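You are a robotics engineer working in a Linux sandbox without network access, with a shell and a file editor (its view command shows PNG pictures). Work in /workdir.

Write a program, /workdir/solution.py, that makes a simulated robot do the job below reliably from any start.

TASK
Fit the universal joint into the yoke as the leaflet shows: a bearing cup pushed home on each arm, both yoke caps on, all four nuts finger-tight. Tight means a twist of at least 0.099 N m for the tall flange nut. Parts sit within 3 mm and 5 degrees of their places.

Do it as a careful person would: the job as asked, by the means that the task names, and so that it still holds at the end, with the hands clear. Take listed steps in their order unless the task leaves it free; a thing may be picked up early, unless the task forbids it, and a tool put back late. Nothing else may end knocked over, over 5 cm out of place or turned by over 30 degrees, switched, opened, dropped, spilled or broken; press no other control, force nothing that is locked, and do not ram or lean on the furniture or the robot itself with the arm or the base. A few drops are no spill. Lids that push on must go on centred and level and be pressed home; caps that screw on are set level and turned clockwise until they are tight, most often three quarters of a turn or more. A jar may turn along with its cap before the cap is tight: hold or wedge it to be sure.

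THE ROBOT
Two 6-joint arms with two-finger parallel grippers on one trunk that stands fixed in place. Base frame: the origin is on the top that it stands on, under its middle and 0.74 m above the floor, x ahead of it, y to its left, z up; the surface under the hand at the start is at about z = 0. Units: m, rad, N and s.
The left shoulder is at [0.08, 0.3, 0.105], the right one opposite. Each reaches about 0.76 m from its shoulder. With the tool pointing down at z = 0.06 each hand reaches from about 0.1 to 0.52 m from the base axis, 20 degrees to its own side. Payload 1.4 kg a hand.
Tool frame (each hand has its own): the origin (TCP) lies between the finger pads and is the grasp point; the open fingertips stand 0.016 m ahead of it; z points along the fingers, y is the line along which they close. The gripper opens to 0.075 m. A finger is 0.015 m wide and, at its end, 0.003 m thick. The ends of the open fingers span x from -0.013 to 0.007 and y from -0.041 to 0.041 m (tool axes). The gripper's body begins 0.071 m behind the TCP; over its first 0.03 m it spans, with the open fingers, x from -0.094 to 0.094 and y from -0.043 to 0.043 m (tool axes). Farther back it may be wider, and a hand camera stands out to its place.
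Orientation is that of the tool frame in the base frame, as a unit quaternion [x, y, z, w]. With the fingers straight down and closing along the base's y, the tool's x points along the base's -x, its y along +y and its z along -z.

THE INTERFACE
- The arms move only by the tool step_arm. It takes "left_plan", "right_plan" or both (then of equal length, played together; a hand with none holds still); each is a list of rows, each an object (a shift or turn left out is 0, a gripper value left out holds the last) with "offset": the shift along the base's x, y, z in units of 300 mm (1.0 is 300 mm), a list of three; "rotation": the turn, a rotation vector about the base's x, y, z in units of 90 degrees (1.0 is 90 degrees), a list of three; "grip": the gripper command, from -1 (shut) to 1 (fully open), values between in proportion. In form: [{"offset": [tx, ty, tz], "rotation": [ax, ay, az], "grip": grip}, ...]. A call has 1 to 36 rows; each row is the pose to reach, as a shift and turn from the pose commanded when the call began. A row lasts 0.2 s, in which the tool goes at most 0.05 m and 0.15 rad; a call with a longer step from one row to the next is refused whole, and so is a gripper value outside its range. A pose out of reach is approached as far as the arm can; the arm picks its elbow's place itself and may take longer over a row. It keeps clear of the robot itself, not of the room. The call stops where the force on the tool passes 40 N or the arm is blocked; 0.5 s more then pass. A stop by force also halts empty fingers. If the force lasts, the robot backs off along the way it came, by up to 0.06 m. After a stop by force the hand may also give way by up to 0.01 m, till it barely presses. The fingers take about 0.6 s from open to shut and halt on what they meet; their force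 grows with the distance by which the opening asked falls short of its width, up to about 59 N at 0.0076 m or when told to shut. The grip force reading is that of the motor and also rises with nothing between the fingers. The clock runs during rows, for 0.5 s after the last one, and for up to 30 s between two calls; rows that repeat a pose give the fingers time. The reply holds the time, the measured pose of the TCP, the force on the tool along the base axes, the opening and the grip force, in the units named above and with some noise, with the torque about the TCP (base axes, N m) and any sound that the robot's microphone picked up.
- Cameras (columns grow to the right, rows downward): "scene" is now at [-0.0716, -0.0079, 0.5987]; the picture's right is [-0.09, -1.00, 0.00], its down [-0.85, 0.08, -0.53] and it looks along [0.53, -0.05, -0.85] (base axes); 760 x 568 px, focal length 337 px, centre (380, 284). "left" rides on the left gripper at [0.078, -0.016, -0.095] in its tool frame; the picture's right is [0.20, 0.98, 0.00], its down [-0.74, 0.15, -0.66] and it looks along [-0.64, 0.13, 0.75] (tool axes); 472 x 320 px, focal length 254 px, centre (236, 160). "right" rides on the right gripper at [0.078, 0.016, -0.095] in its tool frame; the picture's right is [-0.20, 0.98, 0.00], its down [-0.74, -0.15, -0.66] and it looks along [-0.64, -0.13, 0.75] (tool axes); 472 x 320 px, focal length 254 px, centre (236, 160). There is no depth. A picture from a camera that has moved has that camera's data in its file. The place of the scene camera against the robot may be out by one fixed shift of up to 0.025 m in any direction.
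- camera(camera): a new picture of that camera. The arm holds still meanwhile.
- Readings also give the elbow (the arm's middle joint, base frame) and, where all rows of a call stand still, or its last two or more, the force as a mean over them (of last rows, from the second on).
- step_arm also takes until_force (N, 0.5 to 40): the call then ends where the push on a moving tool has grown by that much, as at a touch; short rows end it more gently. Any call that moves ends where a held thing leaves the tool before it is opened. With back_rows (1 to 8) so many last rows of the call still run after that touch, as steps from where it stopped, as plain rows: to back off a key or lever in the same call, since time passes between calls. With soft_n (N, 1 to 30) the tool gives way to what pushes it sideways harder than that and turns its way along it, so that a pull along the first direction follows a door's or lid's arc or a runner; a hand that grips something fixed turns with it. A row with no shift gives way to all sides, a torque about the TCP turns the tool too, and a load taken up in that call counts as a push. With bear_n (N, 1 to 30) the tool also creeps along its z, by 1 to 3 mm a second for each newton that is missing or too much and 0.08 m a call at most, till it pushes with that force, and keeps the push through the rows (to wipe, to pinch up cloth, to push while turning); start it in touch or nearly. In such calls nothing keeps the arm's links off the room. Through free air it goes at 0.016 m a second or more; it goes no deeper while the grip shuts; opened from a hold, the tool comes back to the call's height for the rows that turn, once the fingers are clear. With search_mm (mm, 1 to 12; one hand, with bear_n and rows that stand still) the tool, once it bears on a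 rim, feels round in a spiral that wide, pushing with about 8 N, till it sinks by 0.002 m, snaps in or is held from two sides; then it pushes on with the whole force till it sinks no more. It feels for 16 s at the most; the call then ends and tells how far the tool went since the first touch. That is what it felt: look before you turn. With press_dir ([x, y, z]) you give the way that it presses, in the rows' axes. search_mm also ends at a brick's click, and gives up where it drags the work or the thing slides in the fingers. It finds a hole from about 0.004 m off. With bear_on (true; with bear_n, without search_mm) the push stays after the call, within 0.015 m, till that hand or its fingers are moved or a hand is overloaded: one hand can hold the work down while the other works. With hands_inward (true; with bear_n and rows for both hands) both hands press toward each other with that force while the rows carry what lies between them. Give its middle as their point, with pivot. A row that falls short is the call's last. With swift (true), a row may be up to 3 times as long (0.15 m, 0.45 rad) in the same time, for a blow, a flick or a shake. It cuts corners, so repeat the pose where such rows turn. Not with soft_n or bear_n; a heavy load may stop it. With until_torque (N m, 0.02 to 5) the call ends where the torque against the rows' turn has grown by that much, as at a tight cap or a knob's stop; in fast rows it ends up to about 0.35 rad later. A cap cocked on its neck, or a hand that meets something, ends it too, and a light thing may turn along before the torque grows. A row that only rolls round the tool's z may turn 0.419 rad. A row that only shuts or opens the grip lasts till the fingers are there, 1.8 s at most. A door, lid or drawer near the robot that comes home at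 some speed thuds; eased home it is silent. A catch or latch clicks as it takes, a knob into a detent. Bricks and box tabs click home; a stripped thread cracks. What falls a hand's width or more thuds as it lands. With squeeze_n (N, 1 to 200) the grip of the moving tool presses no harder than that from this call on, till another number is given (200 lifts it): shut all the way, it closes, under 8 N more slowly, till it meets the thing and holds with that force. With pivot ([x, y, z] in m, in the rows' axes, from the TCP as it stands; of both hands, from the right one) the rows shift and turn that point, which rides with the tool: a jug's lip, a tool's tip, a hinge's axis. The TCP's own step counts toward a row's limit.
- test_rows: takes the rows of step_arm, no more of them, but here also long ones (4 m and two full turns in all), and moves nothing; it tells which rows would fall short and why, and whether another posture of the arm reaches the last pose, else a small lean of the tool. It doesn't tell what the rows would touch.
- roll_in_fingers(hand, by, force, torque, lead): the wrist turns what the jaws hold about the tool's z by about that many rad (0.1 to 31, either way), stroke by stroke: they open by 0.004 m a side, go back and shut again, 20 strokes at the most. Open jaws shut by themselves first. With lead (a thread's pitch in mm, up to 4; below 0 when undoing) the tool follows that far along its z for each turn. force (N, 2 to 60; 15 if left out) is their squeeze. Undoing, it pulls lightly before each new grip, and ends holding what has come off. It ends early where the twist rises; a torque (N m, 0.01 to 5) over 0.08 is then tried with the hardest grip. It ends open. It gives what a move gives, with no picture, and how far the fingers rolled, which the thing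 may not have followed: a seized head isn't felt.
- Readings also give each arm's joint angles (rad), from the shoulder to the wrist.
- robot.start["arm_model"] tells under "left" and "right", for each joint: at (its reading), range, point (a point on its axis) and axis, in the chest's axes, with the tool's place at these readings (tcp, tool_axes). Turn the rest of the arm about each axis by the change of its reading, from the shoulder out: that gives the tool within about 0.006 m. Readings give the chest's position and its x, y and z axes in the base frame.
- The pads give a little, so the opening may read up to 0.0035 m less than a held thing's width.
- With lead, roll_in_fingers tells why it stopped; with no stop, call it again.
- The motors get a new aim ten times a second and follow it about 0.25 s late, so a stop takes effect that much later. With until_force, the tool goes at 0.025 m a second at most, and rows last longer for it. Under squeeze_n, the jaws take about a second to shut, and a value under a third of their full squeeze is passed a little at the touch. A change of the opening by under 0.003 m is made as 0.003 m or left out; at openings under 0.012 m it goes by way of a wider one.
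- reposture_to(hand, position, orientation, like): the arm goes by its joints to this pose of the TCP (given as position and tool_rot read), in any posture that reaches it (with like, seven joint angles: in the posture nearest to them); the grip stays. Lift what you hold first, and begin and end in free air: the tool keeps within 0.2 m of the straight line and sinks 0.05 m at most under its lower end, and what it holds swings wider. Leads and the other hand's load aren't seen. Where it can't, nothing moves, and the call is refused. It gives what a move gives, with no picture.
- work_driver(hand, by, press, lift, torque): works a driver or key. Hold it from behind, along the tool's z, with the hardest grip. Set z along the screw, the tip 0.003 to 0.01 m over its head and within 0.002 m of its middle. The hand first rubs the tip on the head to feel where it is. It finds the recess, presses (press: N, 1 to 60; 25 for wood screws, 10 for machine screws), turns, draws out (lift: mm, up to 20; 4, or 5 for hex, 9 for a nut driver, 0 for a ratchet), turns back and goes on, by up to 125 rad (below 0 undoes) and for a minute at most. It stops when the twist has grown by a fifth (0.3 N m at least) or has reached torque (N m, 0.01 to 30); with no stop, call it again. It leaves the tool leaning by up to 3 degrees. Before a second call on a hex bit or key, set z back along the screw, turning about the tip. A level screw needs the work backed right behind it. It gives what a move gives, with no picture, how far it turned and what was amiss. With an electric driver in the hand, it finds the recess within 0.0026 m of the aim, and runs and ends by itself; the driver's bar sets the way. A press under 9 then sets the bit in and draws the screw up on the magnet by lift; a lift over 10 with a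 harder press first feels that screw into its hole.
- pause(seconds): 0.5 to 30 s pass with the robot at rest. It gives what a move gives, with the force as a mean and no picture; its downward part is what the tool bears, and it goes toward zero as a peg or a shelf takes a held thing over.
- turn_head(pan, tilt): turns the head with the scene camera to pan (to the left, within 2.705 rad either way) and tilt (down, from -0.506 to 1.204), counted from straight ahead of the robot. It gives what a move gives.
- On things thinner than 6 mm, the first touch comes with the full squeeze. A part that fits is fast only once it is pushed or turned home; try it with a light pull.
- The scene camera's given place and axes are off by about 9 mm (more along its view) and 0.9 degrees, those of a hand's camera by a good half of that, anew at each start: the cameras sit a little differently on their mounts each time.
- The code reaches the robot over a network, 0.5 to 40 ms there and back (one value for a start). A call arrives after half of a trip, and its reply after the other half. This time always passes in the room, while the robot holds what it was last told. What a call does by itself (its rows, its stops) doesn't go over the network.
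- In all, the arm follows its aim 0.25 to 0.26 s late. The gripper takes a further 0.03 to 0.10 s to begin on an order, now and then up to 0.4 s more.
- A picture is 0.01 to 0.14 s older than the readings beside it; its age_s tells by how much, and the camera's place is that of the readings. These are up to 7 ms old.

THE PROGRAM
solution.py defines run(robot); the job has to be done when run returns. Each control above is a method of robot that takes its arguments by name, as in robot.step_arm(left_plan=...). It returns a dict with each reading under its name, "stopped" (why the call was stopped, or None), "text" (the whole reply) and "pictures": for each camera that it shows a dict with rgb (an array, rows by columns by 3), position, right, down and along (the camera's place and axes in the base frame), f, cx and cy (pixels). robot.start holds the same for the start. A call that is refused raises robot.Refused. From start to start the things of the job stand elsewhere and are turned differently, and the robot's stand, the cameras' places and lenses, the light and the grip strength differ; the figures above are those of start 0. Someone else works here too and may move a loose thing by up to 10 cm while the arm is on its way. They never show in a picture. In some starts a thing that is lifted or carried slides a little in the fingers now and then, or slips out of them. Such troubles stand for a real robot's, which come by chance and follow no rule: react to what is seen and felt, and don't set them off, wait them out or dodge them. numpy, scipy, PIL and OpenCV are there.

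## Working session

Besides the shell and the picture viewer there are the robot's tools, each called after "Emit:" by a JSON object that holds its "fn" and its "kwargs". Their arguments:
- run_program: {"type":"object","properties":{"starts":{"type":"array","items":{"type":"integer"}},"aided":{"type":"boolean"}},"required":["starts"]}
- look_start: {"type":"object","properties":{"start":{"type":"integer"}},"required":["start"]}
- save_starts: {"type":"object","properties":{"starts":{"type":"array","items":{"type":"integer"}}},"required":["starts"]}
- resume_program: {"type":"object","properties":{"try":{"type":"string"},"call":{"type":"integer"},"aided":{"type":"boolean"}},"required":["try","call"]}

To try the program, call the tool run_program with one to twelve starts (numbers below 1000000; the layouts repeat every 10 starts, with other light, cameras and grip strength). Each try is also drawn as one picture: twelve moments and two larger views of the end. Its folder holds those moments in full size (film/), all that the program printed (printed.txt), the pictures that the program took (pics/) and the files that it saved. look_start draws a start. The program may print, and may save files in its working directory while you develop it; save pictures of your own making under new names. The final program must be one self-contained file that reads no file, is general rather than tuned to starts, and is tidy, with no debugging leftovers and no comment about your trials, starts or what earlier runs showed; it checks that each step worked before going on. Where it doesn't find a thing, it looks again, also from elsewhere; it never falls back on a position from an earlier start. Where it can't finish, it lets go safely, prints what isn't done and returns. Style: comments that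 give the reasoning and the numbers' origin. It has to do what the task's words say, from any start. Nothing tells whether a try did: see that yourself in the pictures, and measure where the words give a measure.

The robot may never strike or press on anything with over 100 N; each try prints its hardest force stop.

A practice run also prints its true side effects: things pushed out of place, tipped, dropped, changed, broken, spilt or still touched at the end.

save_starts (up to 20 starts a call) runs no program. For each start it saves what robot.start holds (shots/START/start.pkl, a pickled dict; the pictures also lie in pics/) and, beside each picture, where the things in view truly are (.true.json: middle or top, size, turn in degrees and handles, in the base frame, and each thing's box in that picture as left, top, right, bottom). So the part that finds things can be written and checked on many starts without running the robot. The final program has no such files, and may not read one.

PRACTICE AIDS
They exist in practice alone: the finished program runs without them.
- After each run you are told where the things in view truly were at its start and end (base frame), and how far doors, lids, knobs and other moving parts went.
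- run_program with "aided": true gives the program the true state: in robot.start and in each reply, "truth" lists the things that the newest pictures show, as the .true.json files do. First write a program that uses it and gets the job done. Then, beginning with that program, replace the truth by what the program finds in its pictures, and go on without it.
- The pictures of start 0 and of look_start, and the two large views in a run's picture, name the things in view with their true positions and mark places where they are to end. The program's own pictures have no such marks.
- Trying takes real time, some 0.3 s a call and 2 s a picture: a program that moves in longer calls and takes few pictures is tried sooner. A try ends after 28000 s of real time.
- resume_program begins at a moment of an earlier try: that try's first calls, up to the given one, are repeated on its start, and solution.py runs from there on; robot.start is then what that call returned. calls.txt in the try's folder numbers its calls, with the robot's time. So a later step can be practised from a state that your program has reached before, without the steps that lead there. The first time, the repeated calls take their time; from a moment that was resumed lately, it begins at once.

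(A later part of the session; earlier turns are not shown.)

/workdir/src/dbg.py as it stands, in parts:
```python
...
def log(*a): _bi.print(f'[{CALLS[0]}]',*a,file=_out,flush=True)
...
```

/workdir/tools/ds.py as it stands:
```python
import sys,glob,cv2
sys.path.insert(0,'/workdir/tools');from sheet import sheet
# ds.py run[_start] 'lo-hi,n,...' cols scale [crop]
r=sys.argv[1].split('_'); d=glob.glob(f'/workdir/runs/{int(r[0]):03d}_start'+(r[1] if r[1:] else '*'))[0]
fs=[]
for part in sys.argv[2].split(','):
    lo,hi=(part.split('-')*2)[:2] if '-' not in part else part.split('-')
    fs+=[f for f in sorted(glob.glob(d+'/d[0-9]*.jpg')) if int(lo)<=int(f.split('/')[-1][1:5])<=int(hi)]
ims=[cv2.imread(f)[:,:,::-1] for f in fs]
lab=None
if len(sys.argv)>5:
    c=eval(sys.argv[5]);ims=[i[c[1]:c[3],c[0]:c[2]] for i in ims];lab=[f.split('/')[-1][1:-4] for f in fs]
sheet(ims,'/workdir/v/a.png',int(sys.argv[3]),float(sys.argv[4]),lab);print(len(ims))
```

View /workdir/runs/033_start14/film.png

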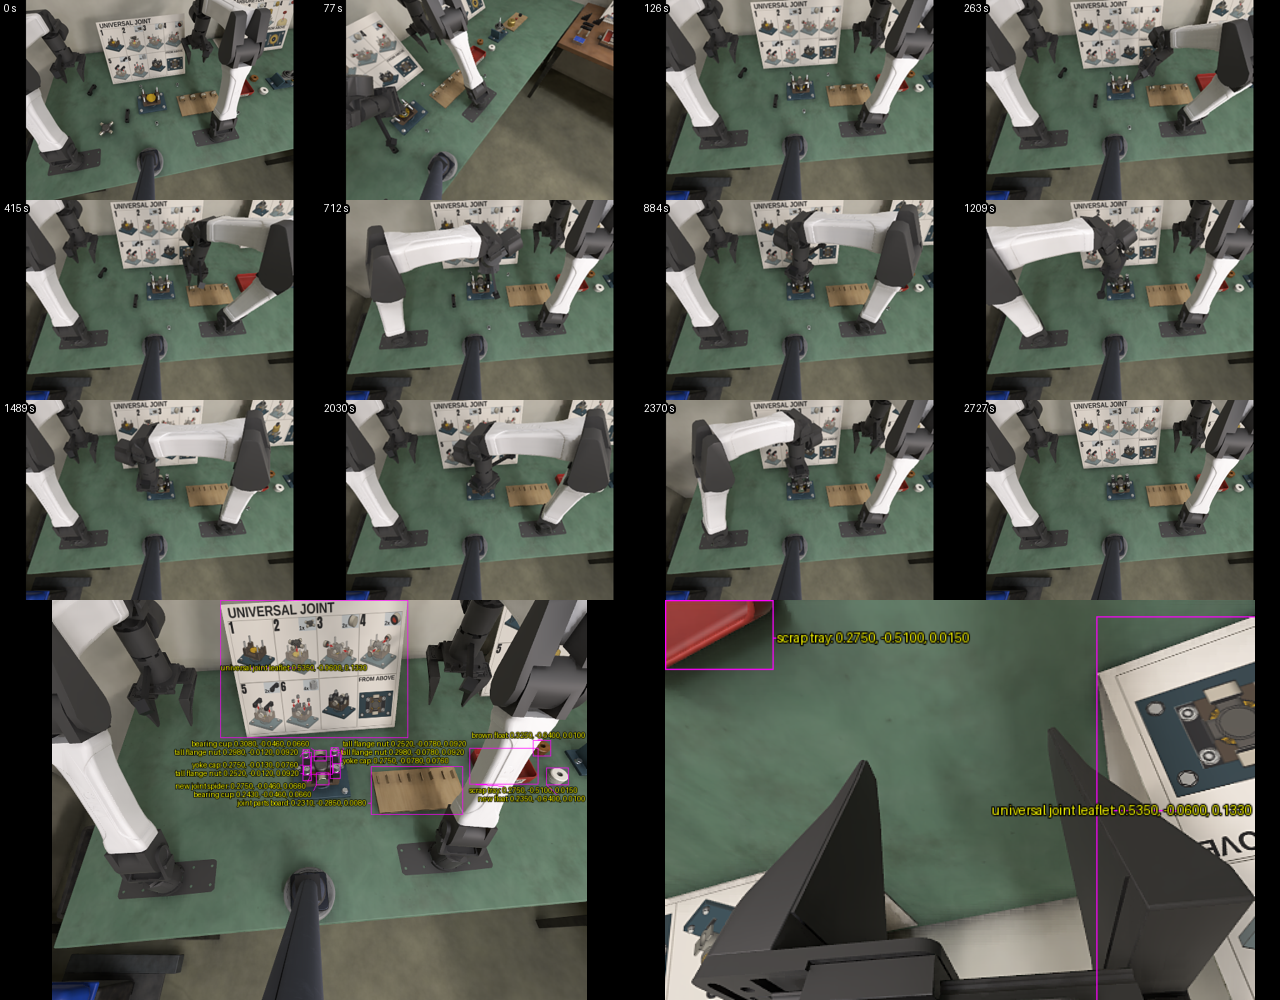

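```bash
cd /workdir/runs/033_start14; cat > ../../tools/lg.sh <<'EOF'
#!/bin/bash
# lg.sh RUNDIR lo hi [pattern to drop]
grep -v "${4:-^\[[0-9]*\]       fit}" /workdir/runs/$1*/log.txt | sed 's/ at\[[^]]*\]//' | awk -F'[][]' -v a=$2 -v b=$3 '$2>=a && $2<=b' | cut -c1-${W:-190}
EOF
chmod +x ../../tools/lg.sh; ../../tools/lg.sh 033_start14 447 560 'xxx'
```

```text
[447]       fit YOKE 0.92 n91 [-0.0 0.3 -0.6 0.0 0.4 0.0]
[447]       fit YOKE 0.93 n92 [-0.1 0.3 -0.6 -0.0 0.4 0.0]
[447]       fit CAP 0.87 n111 [0.8 -0.1 -1.0 -0.3 1.2 0.3]
[447]       fit CAP 0.91 n113 [0.2 -0.1 0.4 -0.3 0.2 0.3]
[447]       fit CAP 0.87 n111 [0.8 -0.1 -2.4 -0.2 1.2 0.3]
[447]       through 0.37 score 0.40 along 0.60
[447]    measure -> [267.3 -3.2 75.9 -0.3 0.2 0.6] (0.3s) off seat[-1.6 -0.8 0.4] truth [2 -0 0] y180.0 t0
[447] > achieve the first nut t=807.2 real=792
[447] > pick t=807.2 real=792
[447]    find nut [269.1 -35.4 0.0] -> nut[359.2 -195.9 6.5 0.0 0.0 42.9] truth [-0 3 0] y70.0 t0 (0.0s) 
[447]    pick nut[359.2 -195.9 6.5 0.0 0.0 42.9] truth [-0 3 0] y70.0 t0 -> Choice(0.7 right w=0.013000000000000001 short=None grasp[-1.0 0.0 14.5 0.0 160.0 0.0]) (0.1s) 
[447] > park t=807.2 real=793
[448]    travel ->  (0.1s) left miss[-0.5 -1.5 1.2 0.0 -0.0 0.6] q=[-1 25 77 81 -3 1] w=74.9 g=0.0 F=[-5.1, 0.7, -2.2] M=[0.08, -0.02, 0.03]
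[449]    open_to 0.0270 ->  (0.0s) w=26.8 g=0.2 F=[-1.9, 0.2, -1.3] M=[0.0, -0.02, 0.01]
[450]    travel ->  (0.1s) right miss[-1.1 -1.2 1.1 0.0 0.2 -0.5] q=[16 4 115 42 -9 -25] w=26.8 g=0.0 F=[2.9, 1.0, 0.9] M=[-0.03, 0.01, -0.02]
[451]       fit YOKE 0.89 n14 [0.2 -0.3 -1.9 0.1 0.1 -0.0]
[451]       fit YOKE 0.89 n14 [0.4 0.0 -0.7 0.0 0.1 -0.0]
[451] > confirm  nut[359.2 -195.9 6.5 0.0 0.0 42.9] truth [-0 3 0] y70.0 t0 t=815.9 real=798
[451]    identify  [359.2 -195.9 6.5] -> nut[359.8 -195.0 6.5 0.0 0.0 39.7] truth [-1 2 0] y70.0 t0 (3.4s) 
[451]       fit NUT 1.00 n80 [0.6 0.9 -1.7 0.3 -0.4 0.4]
[451]       locate merit 1.60
[451]    relocate -> [359.8 -195.0 4.8 0.2 -0.5 39.3] (0.1s) truth [-1 2 2] y70.0 t0
[452]    glide ->  (0.0s) miss[0.6 1.0 1.3 -0.0 -0.1 1.1] w=26.8 g=0.0 F=[-0.3, -0.8, 2.0] M=[-0.03, 0.05, 0.03]
[453]       fit YOKE 0.00 n0 [0.0 0.0 0.0 0.0 0.0 0.0]
[453]       fit NUT 0.98 n79 [-0.7 0.3 -1.9 0.2 -0.4 0.4]
[453]       locate merit 1.57
[453]    relocate -> [359.1 -194.6 4.6 0.1 -0.4 39.7] (0.2s) truth [0 1 2] y70.0 t0
[454]    glide ->  (0.0s) miss[0.1 -0.2 -0.1 0.2 -0.0 -0.0] w=26.8 g=0.0 F=[1.0, -0.6, 2.7] M=[-0.02, 0.02, 0.02]
[455]       fit YOKE 0.00 n0 [0.0 0.0 0.0 0.0 0.0 0.0]
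[455]       fit NUT 0.96 n79 [0.5 -0.5 -2.2 0.2 -0.3 0.4]
[455]       locate merit 1.52
[455]    relocate -> [359.6 -195.2 4.3 0.1 -0.4 40.1] (0.2s) truth [-0 2 3] y70.0 t0
[456]    open_to 0 ->  (0.0s) w=12.2 g=27.3 F=[-2.6, 0.3, 0.0] M=[0.0, 0.0, -0.01]
[457]    glide ->  (0.0s) miss[-0.0 0.5 -2.0 0.0 -0.1 0.0] w=12.2 g=27.1 F=[0.5, -0.4, -1.4] M=[0.02, -0.05, 0.01]
[457] > put t=826.6 real=809
[458]       fit YOKE 0.00 n0 [0.0 0.0 0.0 0.0 0.0 0.0]
[458]       fit NUT 0.94 n54 [0.6 0.4 0.8 0.2 -0.2 0.0]
[458]    watch ->  (0.1s) UNTIED held[-1.6 -0.0 -1.1 -0.0 -0.2 -0.0] off seat[126.3 67.1 -60.9] truth [-1 1 2] y69.0 t0
[458]    put -> Choice(0.3 right w=None short=0.0  place[0.0 0.0 0.0 0.0 0.0 120.0]) (0.0s) 
[458] > insert Choice(0.3 right w=None short=0.0  place[0.0 0.0 0.0 0.0 0.0 120.0]) t=826.6 real=809
[459]    travel ->  (0.4s) right miss[0.1 1.8 1.9 0.2 -0.3 0.4] q=[44 3 100 57 5 13] w=12.2 g=27.2 F=[-2.2, -2.8, -1.2] M=[0.05, -0.01, 0.03]
[459] > line_up Choice(0.3 right w=None short=0.0  place[0.0 0.0 0.0 0.0 0.0 120.0]) [0.0 0.0 0.7] [2.4 -0.0 12.9 -0.0 -160.2 0.0] t=829.4 real=812
[460]       fit YOKE 0.89 n106 [0.7 -1.1 -0.7 0.4 0.3 -0.1]
[460]       fit YOKE 0.64 n101 [0.9 -1.1 -2.1 0.3 0.1 -0.1]
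[460]       fit NUT 0.83 n54 [0.0 -0.1 -0.0 0.1 -0.2 -0.0]
[460]    watch ->  (0.3s) held[-1.6 -0.1 -1.1 -0.0 -0.4 0.0] off seat[-3.3 -0.7 19.0] truth [-0 -0 0] y61.0 t1
[461]    glide ->  (0.0s) miss[0.5 -1.8 0.8 -0.6 0.1 -0.4] w=12.2 g=27.2 F=[0.2, 0.6, -0.7] M=[-0.02, -0.01, 0.01]
[462]       fit YOKE 0.94 n94 [1.5 -1.8 -0.9 0.3 0.2 -0.4]
[462]       fit YOKE 0.65 n110 [2.0 -2.1 -4.7 0.1 -0.1 0.7]
[462]       fit NUT 0.92 n54 [-0.0 -0.1 0.1 0.1 -0.1 0.0]
[462]    watch ->  (0.3s) held[-1.6 -0.0 -1.2 -0.0 -0.5 -0.0] off seat[1.3 -0.3 13.7] truth [-1 -1 0] y60.0 t2
[463]    glide ->  (0.0s) miss[-1.4 -0.6 -1.6 -0.3 0.3 -0.0] w=12.2 g=27.2 F=[2.2, 3.5, 1.3] M=[-0.05, 0.0, -0.01]
[464]       fit YOKE 0.97 n87 [1.1 -1.5 -0.4 0.3 0.3 -0.3]
[464]       fit YOKE 0.55 n97 [1.5 -1.5 -4.4 0.1 -0.1 -0.1]
[464]       fit NUT 0.86 n54 [0.0 -0.0 0.0 0.1 -0.1 0.0]
[464]    watch ->  (0.3s) held[-1.6 -0.0 -1.2 -0.1 -0.7 0.0] off seat[1.0 -1.1 8.6] truth [-1 -0 0] y60.0 t2
[465]    glide ->  (0.0s) miss[-0.0 -0.2 0.3 -0.0 -0.1 -0.1] w=12.2 g=27.4 F=[-3.1, -1.2, -1.1] M=[-0.07, 0.0, 0.01]
[466]       fit YOKE 0.98 n86 [1.1 -1.2 -0.9 0.4 0.3 -0.2]
[466]       fit YOKE 0.52 n99 [1.5 -1.1 -4.7 0.3 -0.3 -0.0]
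[466]       fit NUT 0.92 n54 [0.1 -0.0 -0.0 0.1 -0.0 0.0]
[466]    watch ->  (0.3s) held[-1.6 -0.0 -1.2 -0.0 -0.7 0.0] off seat[0.5 0.0 9.6] truth [-1 -1 0] y60.0 t2
[466] > work_in Choice(0.3 right w=None short=0.0  place[0.0 0.0 0.0 0.0 0.0 120.0]) [0.0 0.0 0.7] t=833.6 real=819
[467]    press ->  (0.0s) 0.0N miss[-0.0 0.6 -0.2 0.2 0.1 -0.0] w=12.2 g=27.6 F=[0.1, 0.2, -0.7] M=[-0.05, 0.01, 0.0]
[468]       fit YOKE 0.97 n89 [0.4 -0.8 -0.6 0.3 0.2 -0.1]
[468]       fit YOKE 0.67 n82 [2.0 0.1 -4.0 -0.5 0.3 0.0]
[468]       fit NUT 0.87 n54 [-0.1 -0.1 0.1 0.1 -0.1 -0.0]
[468]    watch ->  (0.3s) held[-1.6 -0.0 -1.3 -0.0 -0.8 0.0] off seat[-0.0 0.7 1.6] truth [-1 -0 0] y60.0 t2
[469]    press ->  (0.0s) 0.0N miss[0.4 0.2 0.8 0.4 -0.0 0.0] w=12.2 g=27.7 F=[2.1, 2.1, 2.9] M=[-0.04, 0.11, 0.03]
[470]       fit YOKE 0.95 n87 [0.0 -0.6 -0.8 0.5 0.3 -0.0]
[470]       fit YOKE 0.56 n93 [0.6 -0.3 -4.3 0.0 -0.3 0.3]
[470]       fit NUT 0.88 n54 [-0.3 -0.2 -0.1 0.2 -0.4 -0.0]
[470]    watch ->  (0.3s) held[-1.2 0.0 -1.3 0.0 -1.2 0.0] off seat[-0.1 0.3 -0.2] truth [-0 -0 0] y60.0 t0
[470] < work_in -0.0002
[471]    press ->  (0.0s) 0.1N miss[0.3 -0.5 0.1 0.0 0.0 -0.1] w=12.2 g=27.4 F=[1.7, 1.5, 2.8] M=[-0.16, 0.06, -0.04]
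[472]    open_to 0.0192 ->  (0.0s) w=19.2 g=0.1 F=[2.6, 1.6, 1.2] M=[-0.02, 0.0, -0.01]
[473]    glide ->  (0.0s) miss[1.9 1.3 -1.1 0.5 -0.0 0.3] w=19.2 g=0.1 F=[1.6, -0.5, -2.9] M=[0.0, -0.04, 0.02]
[473] > finish t=848.1 real=830
[473] > check t=848.1 real=830
[473] > visit [292.3 -68.2 111.0] nut[292.9 -68.7 98.9 0.7 -0.0 -89.9] truth [-1 0 0] y60.0 t0 [0.0 0.0 1000.0] t=848.1 real=830
[474]    open_to 0.0750 ->  (0.0s) w=74.6 g=0.2 F=[2.2, 1.2, 0.6] M=[0.01, 0.0, 0.04]
[475]    travel ->  (0.2s) right miss[-1.8 -2.1 -1.2 -0.1 0.5 -0.4] q=[43 -12 109 53 2 4] w=74.6 g=0.1 F=[0.0, -0.6, -0.2] M=[-0.06, -0.01, -0.04]
[476]       fit YOKE 0.97 n63 [-0.0 -0.1 -0.3 0.4 0.3 0.2]
[476]       fit YOKE 0.97 n63 [-0.1 -0.1 -0.3 0.4 0.3 0.1]
[476]       fit NUT 0.96 n81 [0.0 -0.0 0.1 0.7 -0.6 -0.6]
[476]       fit NUT 0.93 n81 [-0.2 -0.0 0.2 0.6 -0.9 -0.9]
[476]       fit NUT 0.93 n81 [0.2 -0.0 0.0 0.7 -0.2 -0.2]
[476]       through 0.19 score 0.41 along 0.61
[476]    measure -> [292.3 -68.3 99.1 1.0 0.0 -90.2] (0.2s) off seat[0.0 0.0 0.1] truth [-0 -0 -0] y60.0 t0
[476] > screw t=850.9 real=833
[477]    open_to 0.0220 ->  (0.0s) w=21.6 g=0.1 F=[0.9, 0.6, 0.7] M=[0.04, 0.02, -0.04]
[478]    travel ->  (0.2s) right miss[0.2 0.6 0.9 0.1 0.1 -0.4] q=[51 10 92 78 -0 -99] w=21.6 g=0.0 F=[2.2, 1.4, 1.8] M=[0.01, 0.03, -0.03]
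[479]       fit YOKE 0.83 n166 [-0.1 -0.5 -0.7 0.2 0.2 -0.1]
[479]       fit YOKE 0.84 n165 [-0.1 -0.5 -0.7 0.2 0.2 -0.1]
[479]       fit NUT 0.97 n80 [0.3 -0.2 0.4 0.2 0.1 0.0]
[480]    glide ->  (0.0s) miss[-0.2 -0.5 -0.3 -0.4 0.1 0.1] w=21.6 g=0.1 F=[-0.8, -2.2, -0.8] M=[-0.01, 0.03, -0.02]
[481]       fit YOKE 0.87 n171 [0.8 -1.5 -1.3 -0.1 0.1 -0.1]
[481]       fit YOKE 0.80 n175 [1.1 -1.7 -1.3 -0.2 -0.7 -0.1]
[482]    glide ->  (0.0s) miss[0.1 0.6 0.4 -0.1 0.1 0.1] w=21.6 g=0.0 F=[-3.3, -3.0, -1.5] M=[0.02, -0.01, -0.05]
[483]    open_to 0 ->  (0.0s) w=12.5 g=16.6 F=[0.3, 2.3, 1.5] M=[-0.09, -0.03, -0.04]
[484]    turn None by 194 w=12.5 g=16.7 F=[3.0, 0.7, 4.6] M=[-0.01, -0.11, 0.06]
[485]    open_to 0.0220 ->  (0.0s) w=22.4 g=0.1 F=[-0.6, -0.5, -0.8] M=[-0.02, 0.01, -0.02]
[487]       fit YOKE 0.93 n97 [-1.5 1.5 0.3 0.0 -0.3 0.1]
[487]       fit YOKE 0.93 n97 [-1.5 1.5 0.3 0.0 -0.3 0.1]
[487]       fit NUT 0.88 n27 [0.3 -0.4 -1.7 0.2 -0.1 -3.9]
[488]    glide ->  (0.0s) miss[0.0 -19.1 3.3 -4.8 -1.2 -0.5] w=22.1 g=0.0 F=[4.8, -11.2, 3.5] M=[-0.09, 0.09, -0.07]
[489]    open_to 0 ->  (0.0s) w=0.0 g=0.0 F=[5.0, -4.9, 4.1] M=[-0.21, -0.09, -0.05]
[490]    turn None by 182 w=0.0 g=0.0 F=[2.8, 2.8, 0.8] M=[-0.04, -0.02, 0.04]
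[491]    open_to 0.0220 ->  (0.0s) w=21.8 g=0.1 F=[4.2, 3.1, 2.3] M=[-0.05, -0.02, 0.04]
[493]       fit YOKE 0.81 n160 [1.4 -1.7 -0.8 0.2 -0.1 -0.2]
[493]       fit YOKE 0.79 n158 [1.4 -1.9 -0.9 0.2 -0.1 -0.2]
[493]       fit NUT 0.92 n78 [0.1 -0.1 1.5 0.2 0.3 10.3]
[494]    glide ->  (0.0s) miss[-2.1 16.0 -2.9 4.0 1.3 0.3] w=21.8 g=0.1 F=[-0.1, 8.8, -2.6] M=[-0.02, -0.04, -0.11]
[495]    open_to 0 ->  (0.0s) w=0.0 g=41.2 F=[-4.5, 2.0, -5.4] M=[0.09, -0.04, 0.04]
[496]    turn None by 194 w=0.0 g=41.2 F=[4.8, 1.6, 1.7] M=[-0.08, 0.01, 0.01]
[497]    open_to 0.0220 ->  (0.0s) w=21.8 g=0.0 F=[0.6, 0.1, -0.4] M=[0.02, -0.06, 0.02]
[499]       fit YOKE 0.84 n130 [2.7 -1.4 -0.9 -0.1 -0.3 -0.2]
[499]       fit YOKE 0.85 n130 [2.7 -1.4 -0.9 -0.1 -0.3 -0.1]
[499]       fit NUT 0.93 n56 [-0.0 -0.2 0.9 -0.0 0.6 -3.7]
[500]    glide ->  (0.0s) miss[-17.6 -9.4 -0.3 -1.9 4.1 0.3] w=21.1 g=0.1 F=[-13.9, -4.5, 6.5] M=[0.23, 0.02, 0.07]
[501]    open_to 0 ->  (0.0s) w=0.0 g=41.9 F=[-8.8, -3.4, 5.6] M=[0.15, 0.1, 0.05]
[502]    turn None by 176 w=0.0 g=41.5 F=[4.7, 2.8, 1.4] M=[-0.02, 0.05, 0.05]
[503]    open_to 0.0220 ->  (0.0s) w=22.1 g=0.0 F=[0.4, 0.1, 0.4] M=[0.03, 0.0, 0.0]
[505]       fit YOKE 0.90 n127 [3.7 -1.2 -0.9 -0.0 -0.3 -0.1]
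[505]       fit YOKE 0.90 n127 [3.7 -1.2 -0.9 -0.0 -0.3 -0.1]
[505]       fit NUT 0.92 n44 [0.4 -0.1 0.2 0.0 0.5 0.5]
[506]    glide ->  (0.0s) miss[-15.4 -11.9 -0.9 -3.0 4.0 -0.8] w=20.5 g=0.1 F=[-17.5, -7.1, 7.8] M=[0.23, -0.06, 0.07]
[507]    open_to 0 ->  (0.0s) w=0.0 g=6.0 F=[-14.9, -6.4, 6.4] M=[0.11, 0.01, 0.05]
[508]     step_arm None ['right hand out of reach, approached as far as the arm can: row 7 (row 7: joint 4 at its end (1 is at the shoulder); short by 0.003 m and 0.279 rad)']
[508]    turn out of reach by 89 w=0.0 g=5.5 F=[-1.1, -2.4, -0.9] M=[0.03, 0.04, 0.03]
[509]    open_to 0.0220 ->  (0.0s) w=22.1 g=0.0 F=[-4.8, -3.4, -2.3] M=[0.05, 0.03, 0.04]
[511]       fit YOKE 0.91 n121 [0.0 -1.1 -0.6 0.2 0.0 -0.0]
[511]       fit YOKE 0.92 n120 [0.0 -1.1 -0.6 0.2 0.0 -0.1]
[511]       fit NUT 0.91 n79 [0.1 0.0 1.3 -0.0 0.0 4.7]
[512]    glide ->  (0.0s) miss[1.7 0.7 -0.2 -0.0 -0.1 -0.2] w=22.1 g=0.1 F=[2.7, 2.7, 1.2] M=[-0.01, -0.03, -0.06]
[513]    open_to 0 ->  (0.0s) w=12.5 g=18.5 F=[2.6, 3.2, 2.9] M=[-0.06, 0.06, -0.02]
[514]    turn None by 210 w=12.5 g=17.5 F=[3.6, 3.2, 2.6] M=[-0.07, -0.01, 0.06]
[515]    open_to 0.0220 ->  (0.0s) w=22.4 g=0.0 F=[0.0, 0.2, -0.8] M=[0.0, -0.03, -0.01]
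[517]       fit YOKE 0.94 n102 [-1.3 1.6 -0.7 -0.1 -0.1 0.1]
[517]       fit YOKE 0.93 n102 [-1.3 1.6 -0.7 -0.1 -0.1 0.1]
[517]       fit NUT 0.87 n14 [0.1 -0.2 -0.8 -0.0 0.0 0.7]
[518]    glide ->  (0.0s) miss[-0.8 0.3 0.8 0.1 -0.7 -0.3] w=22.4 g=0.1 F=[-2.2, -3.1, -1.0] M=[-0.05, -0.04, -0.03]
[518] PRINT Working on the first nut: the first nut does not go down.
[518] > finish t=921.0 real=890
[518] > check t=921.0 real=890
[518] > visit [292.3 -68.2 111.0] nut[292.3 -68.2 97.2 0.0 0.0 -45.9] truth [-0 -0 1] y90.0 t0 [0.0 0.0 1000.0] t=921.0 real=890
[519]    open_to 0.0750 ->  (0.0s) w=74.9 g=0.1 F=[-0.1, -0.2, -0.1] M=[0.0, 0.0, -0.03]
[520]    travel ->  (0.2s) right miss[0.3 0.2 -1.5 -0.1 0.1 0.9] q=[31 3 95 72 -28 -67] w=74.9 g=0.1 F=[-0.2, -0.9, -1.1] M=[-0.05, -0.08, 0.02]
[521]       fit YOKE 0.90 n115 [0.6 -0.7 -0.6 -0.1 0.1 -0.0]
[521]       fit YOKE 0.90 n115 [0.6 -0.7 -0.6 -0.1 0.1 -0.0]
[521]       fit NUT 0.97 n78 [0.1 -0.0 -0.2 1.1 0.0 8.9]
[521]       fit NUT 0.95 n79 [0.0 -0.0 -0.2 1.1 0.2 -9.8]
[521]       fit NUT 0.95 n79 [-0.1 -0.3 -0.0 1.2 0.2 -9.8]
[521]       through 0.45 score 0.43 along 0.62
[521]    measure -> [292.4 -69.3 98.8 0.9 0.7 -60.8] (0.2s) off seat[1.0 0.1 -0.2] truth [-0 1 -1] y90.0 t0
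[521] > screw t=925.0 real=894
[522]    open_to 0.0220 ->  (0.0s) w=23.9 g=0.0 F=[-1.3, -0.6, -1.6] M=[-0.01, 0.01, 0.03]
[523]    travel ->  (0.2s) right miss[-0.4 0.8 0.0 0.5 0.1 -0.3] q=[50 15 86 78 -0 -69] w=21.1 g=0.1 F=[-3.1, -3.0, -1.8] M=[0.02, -0.03, -0.04]
[524]       fit YOKE 0.78 n145 [0.4 -1.7 -0.5 0.1 -0.1 -0.1]
[524]       fit YOKE 0.78 n148 [0.6 -2.0 -1.5 -0.0 -0.1 -0.2]
[524]       fit NUT 0.93 n80 [0.2 -0.1 0.5 0.2 0.1 1.0]
[525]    glide ->  (0.0s) miss[-0.5 -0.4 0.0 -0.4 0.1 0.1] w=21.1 g=0.1 F=[0.4, 2.3, 1.2] M=[0.02, 0.02, 0.01]
[526]       fit YOKE 0.88 n130 [0.9 -2.0 -0.7 0.3 -0.2 -0.1]
[526]       fit YOKE 0.88 n130 [0.9 -2.0 -0.7 0.3 -0.2 -0.1]
[527]    glide ->  (0.0s) miss[0.1 0.4 -0.1 -0.4 0.0 0.2] w=21.1 g=0.0 F=[2.1, 3.4, 1.4] M=[-0.01, 0.0, -0.06]
[528]    open_to 0 ->  (0.0s) w=12.5 g=16.8 F=[-3.5, -3.0, -0.7] M=[0.05, -0.12, 0.03]
[529]    turn None by 180 w=12.5 g=17.0 F=[1.9, 1.6, 3.6] M=[0.07, -0.05, 0.07]
[530]    open_to 0.0220 ->  (0.0s) w=22.4 g=0.1 F=[0.7, 0.3, 0.1] M=[0.0, 0.01, -0.02]
[532]       fit YOKE 0.92 n95 [-1.2 1.2 -1.0 -0.2 -0.1 -0.1]
[532]       fit YOKE 0.92 n95 [-1.2 1.2 -1.0 -0.2 -0.1 -0.1]
[532]       fit NUT 0.80 n36 [0.2 -0.5 -1.6 0.3 -0.3 -3.4]
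[533]    glide ->  (0.0s) miss[-4.0 -18.8 3.8 -4.8 -0.1 -0.1] w=22.1 g=0.1 F=[-1.6, -13.3, 1.8] M=[0.01, -0.03, -0.02]
[534]    open_to 0 ->  (0.0s) w=0.0 g=0.0 F=[1.4, -6.5, 4.4] M=[-0.09, -0.13, -0.03]
[535]    turn None by 167 w=0.0 g=0.6 F=[-5.3, -3.5, -0.6] M=[0.02, 0.07, 0.03]
[536]    open_to 0.0220 ->  (0.0s) w=22.1 g=0.0 F=[0.2, -0.3, 0.3] M=[0.03, 0.06, 0.01]
[538]       fit YOKE 0.93 n121 [-0.2 2.2 0.0 0.1 -0.1 0.2]
[538]       fit YOKE 0.93 n121 [-0.2 2.2 -0.0 0.1 -0.1 0.2]
[538]       fit NUT 0.75 n35 [0.0 -0.3 -1.0 0.1 0.3 -1.1]
[539]    glide ->  (0.0s) miss[-15.1 -13.0 -0.3 -2.9 3.9 -0.4] w=20.8 g=0.0 F=[-9.7, -11.1, 5.4] M=[-0.01, -0.11, -0.01]
[540]    open_to 0 ->  (0.0s) w=0.0 g=0.0 F=[-2.6, -5.7, 6.6] M=[-0.13, 0.13, -0.02]
[541]    turn None by 180 w=0.8 g=0.0 F=[0.1, 1.5, 0.0] M=[0.0, -0.05, 0.0]
[542]    open_to 0.0220 ->  (0.0s) w=21.8 g=0.1 F=[3.4, 3.4, 0.7] M=[-0.04, 0.01, 0.07]
[544]       fit YOKE 0.76 n189 [1.8 -2.3 -0.9 0.2 -0.3 -0.6]
[544]       fit YOKE 0.49 n187 [1.6 -2.3 -6.4 0.3 -0.2 -0.6]
[544]       fit NUT 0.69 n80 [-0.0 0.3 1.2 0.4 0.1 5.2]
[545]    glide ->  (0.0s) miss[9.3 18.4 -1.4 4.2 -1.4 1.0] w=21.6 g=0.0 F=[0.0, 5.1, 0.7] M=[-0.01, -0.07, -0.06]
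[546]    open_to 0 ->  (0.0s) w=0.0 g=0.0 F=[-0.9, 1.3, -1.7] M=[0.03, 0.01, 0.01]
[547]    turn None by 195 w=0.0 g=0.0 F=[2.9, -2.9, 3.6] M=[-0.13, -0.01, 0.05]
[548]    open_to 0.0220 ->  (0.0s) w=21.6 g=0.0 F=[6.5, -3.9, 4.2] M=[0.0, 0.01, 0.07]
[550]       fit YOKE 0.92 n94 [-1.3 1.3 -0.8 0.1 -0.1 -0.1]
[550]       fit YOKE 0.92 n94 [-1.3 1.3 -0.8 0.1 -0.1 -0.1]
[550]       fit NUT 0.82 n51 [0.3 -0.1 0.1 -0.1 -0.1 -6.6]
[551]    glide ->  (0.0s) miss[2.3 7.4 -2.3 1.8 -0.5 1.0] w=22.1 g=0.2 F=[-4.0, -3.8, 0.9] M=[-0.11, 0.03, 0.01]
[552]    open_to 0 ->  (0.0s) w=12.2 g=16.2 F=[-2.0, -3.7, 0.0] M=[-0.04, 0.05, 0.0]
[553]    turn None by 167 w=13.0 g=19.6 F=[2.9, -6.7, 12.2] M=[0.06, -0.35, 0.1]
[554]    open_to 0.0220 ->  (0.0s) w=22.1 g=0.8 F=[0.6, -1.8, 2.7] M=[-0.1, 0.01, 0.06]
[556]       fit YOKE 0.86 n131 [0.4 1.6 -0.8 -0.1 -0.3 0.2]
[556]       fit YOKE 0.86 n131 [0.4 1.6 -0.8 -0.1 -0.3 0.2]
[556]       fit NUT 0.77 n51 [0.1 -0.3 -0.3 0.1 0.3 1.8]
[557]    glide ->  (0.0s) miss[-17.4 -12.6 -2.6 -2.6 4.8 -1.2] w=20.8 g=0.2 F=[-9.5, -10.6, -0.8] M=[0.07, 0.02, -0.11]
[558]    open_to 0 ->  (0.0s) w=0.0 g=0.0 F=[-6.4, -6.0, 1.1] M=[0.0, 0.07, -0.06]
[559]    turn None by 178 w=0.3 g=0.0 F=[-1.2, -0.8, -1.7] M=[-0.09, -0.02, 0.02]
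[560]    open_to 0.0220 ->  (0.0s) w=22.1 g=0.0 F=[-2.8, -0.8, -1.9] M=[-0.02, -0.05, 0.01]
```

```bash
cd /workdir && python3 tools/ds.py 33_14 '479-517' 4 0.5; tools/lg.sh 033_start14 1405 1440
```

```text
8
[1405]     step_arm None ['stops so far: 2, the hardest at 40 N']
[1405]    travel ->  (0.1s) left miss[0.6 0.3 -0.8 0.3 -0.1 0.0] q=[-48 6 90 69 20 107] w=74.9 g=0.0 F=[0.0, -0.3, 0.8] M=[0.01, 0.03, 0.07]
[1406]       through 0.32 score 0.40 along 0.73
[1406]    measure -> [292.9 -0.3 97.9 -1.4 -0.6 -111.5] (0.3s) off seat[-1.9 1.0 -1.1] truth [-1 -2 0] y-23.0 t0
[1406] > screw t=2415.6 real=2335
[1407]     step_arm None ['stops so far: 2, the hardest at 40 N']
[1407]    open_to 0.0220 ->  (0.0s) w=24.2 g=0.0 F=[1.2, -0.2, 0.4] M=[0.02, 0.03, -0.01]
[1408]     step_arm None ['stops so far: 2, the hardest at 40 N']
[1408]    travel ->  (0.2s) left miss[-0.7 0.2 -1.3 -0.2 0.4 -0.7] q=[-48 32 63 85 0 -56] w=21.3 g=0.1 F=[4.9, -5.0, 2.2] M=[0.06, 0.04, -0.04]
[1410]     step_arm None ['stops so far: 2, the hardest at 40 N']
[1410]    glide ->  (0.0s) miss[-0.6 -0.0 0.7 0.0 0.1 -0.0] w=21.3 g=0.1 F=[4.0, -3.8, 2.0] M=[-0.02, 0.01, -0.02]
[1412]     step_arm None ['stops so far: 2, the hardest at 40 N']
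[1412]    glide ->  (0.0s) miss[-0.6 -0.3 -0.7 0.3 -0.1 0.2] w=21.3 g=0.0 F=[3.5, -4.4, 1.4] M=[-0.04, 0.04, -0.02]
[1413]     step_arm None ['stops so far: 2, the hardest at 40 N']
[1413]    open_to 0 ->  (0.0s) w=12.5 g=16.2 F=[-4.8, 4.3, -0.5] M=[-0.06, -0.01, 0.0]
[1414]     step_arm None ['stops so far: 2, the hardest at 40 N']
[1414]    turn None by 168 w=12.5 g=18.3 F=[2.1, -4.0, 6.2] M=[0.08, 0.12, 0.09]
[1415]     step_arm None ['stops so far: 2, the hardest at 40 N']
[1415]    open_to 0.0220 ->  (0.0s) w=22.4 g=0.0 F=[0.7, -1.9, 1.9] M=[0.01, 0.01, 0.04]
[1416]     step_arm None ['stops so far: 2, the hardest at 40 N']
[1418]     step_arm None ['stops so far: 2, the hardest at 40 N']
[1418]    glide ->  (0.0s) miss[-16.6 8.3 3.5 1.7 4.6 -0.4] w=22.1 g=0.0 F=[-3.8, -1.1, 9.2] M=[0.13, 0.03, -0.01]
[1419]     step_arm None ['stops so far: 2, the hardest at 40 N']
[1419]    open_to 0 ->  (0.0s) w=0.0 g=0.1 F=[-9.5, 1.4, 2.8] M=[0.05, 0.05, -0.01]
[1420]     step_arm stopped in row 5 (left hand): the force on the tool passed its limit at 95 N (the readings are from after the stop); the commanded pose is now the measured one ['stops so
[1420]    turn stopped in row 5 (left hand): the force on the tool passed its limit at 95 N (the readings are from after the stop); the commanded pose is now the measured one by 63 w=0.0 g=0
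[1421]     step_arm stopped in row 1 (left hand): the force on the tool passed its limit at 40 N (the readings are from after the stop); the commanded pose is now the measured one ['stops so
[1421]    open_to 0.0220 -> stopped in row 1 (left hand): the force on the tool passed its limit at 40 N (the readings are from after the stop); the commanded pose is now the measured one (0
[1422]     step_arm None ['stops so far: 4, the hardest at 95 N']
[1424]     step_arm None ['stops so far: 4, the hardest at 95 N']
[1424]    glide ->  (0.0s) miss[0.2 0.4 -0.5 0.4 -0.1 0.4] w=22.1 g=0.0 F=[4.6, -3.9, 2.5] M=[0.03, 0.06, -0.03]
[1425]     step_arm None ['stops so far: 4, the hardest at 95 N']
[1425]    open_to 0 ->  (0.0s) w=13.5 g=16.3 F=[0.9, -0.7, 1.3] M=[0.01, -0.01, -0.01]
[1426]     step_arm None ['stops so far: 4, the hardest at 95 N']
[1426]    turn None by 168 w=12.2 g=18.3 F=[-1.8, -2.4, 5.0] M=[0.02, 0.02, 0.08]
[1427]     step_arm None ['stops so far: 4, the hardest at 95 N']
[1427]    open_to 0.0220 ->  (0.0s) w=22.4 g=0.0 F=[-0.3, -1.9, 1.6] M=[-0.01, 0.08, 0.01]
[1428]     step_arm None ['stops so far: 4, the hardest at 95 N']
[1430]     step_arm None ['stops so far: 4, the hardest at 95 N']
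[1430]    glide ->  (0.0s) miss[2.4 -1.3 -0.9 -0.1 -0.5 -0.2] w=22.4 g=0.0 F=[-4.8, 3.3, -1.3] M=[-0.02, 0.0, -0.03]
[1431]     step_arm None ['stops so far: 4, the hardest at 95 N']
[1431]    open_to 0 ->  (0.0s) w=12.5 g=17.0 F=[-1.1, 1.1, 0.3] M=[-0.07, -0.06, 0.02]
[1432]     step_arm None ['stops so far: 4, the hardest at 95 N']
[1432]    turn None by 141 w=12.5 g=16.5 F=[0.5, -5.9, 5.7] M=[0.18, -0.03, 0.06]
[1433]     step_arm None ['stops so far: 4, the hardest at 95 N']
[1433]    open_to 0.0220 ->  (0.0s) w=22.4 g=0.1 F=[-2.9, 2.7, -0.6] M=[0.0, 0.07, 0.06]
[1434]     step_arm None ['stops so far: 4, the hardest at 95 N']
[1436]     step_arm None ['stops so far: 4, the hardest at 95 N']
[1436]    glide ->  (0.0s) miss[-15.9 7.3 4.4 1.3 4.2 -0.4] w=22.1 g=0.0 F=[-7.4, 1.0, 5.0] M=[0.13, 0.08, -0.02]
[1437]     step_arm None ['stops so far: 4, the hardest at 95 N']
[1437]    open_to 0 ->  (0.0s) w=0.0 g=3.2 F=[-4.7, -3.1, 8.2] M=[0.14, 0.02, -0.03]
[1438]     step_arm stopped in row 5 (left hand): the force on the tool passed its limit at 64 N (the readings are from after the stop); the commanded pose is now the measured one ['stops so
[1438]    turn stopped in row 5 (left hand): the force on the tool passed its limit at 64 N (the readings are from after the stop); the commanded pose is now the measured one by 64 w=0.0 g=0
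[1439]     step_arm None ['stops so far: 5, the hardest at 95 N']
[1439]    open_to 0.0220 ->  (0.0s) w=22.1 g=0.1 F=[2.8, -4.3, 1.3] M=[-0.01, 0.04, -0.02]
[1440]     step_arm None ['stops so far: 5, the hardest at 95 N']
```

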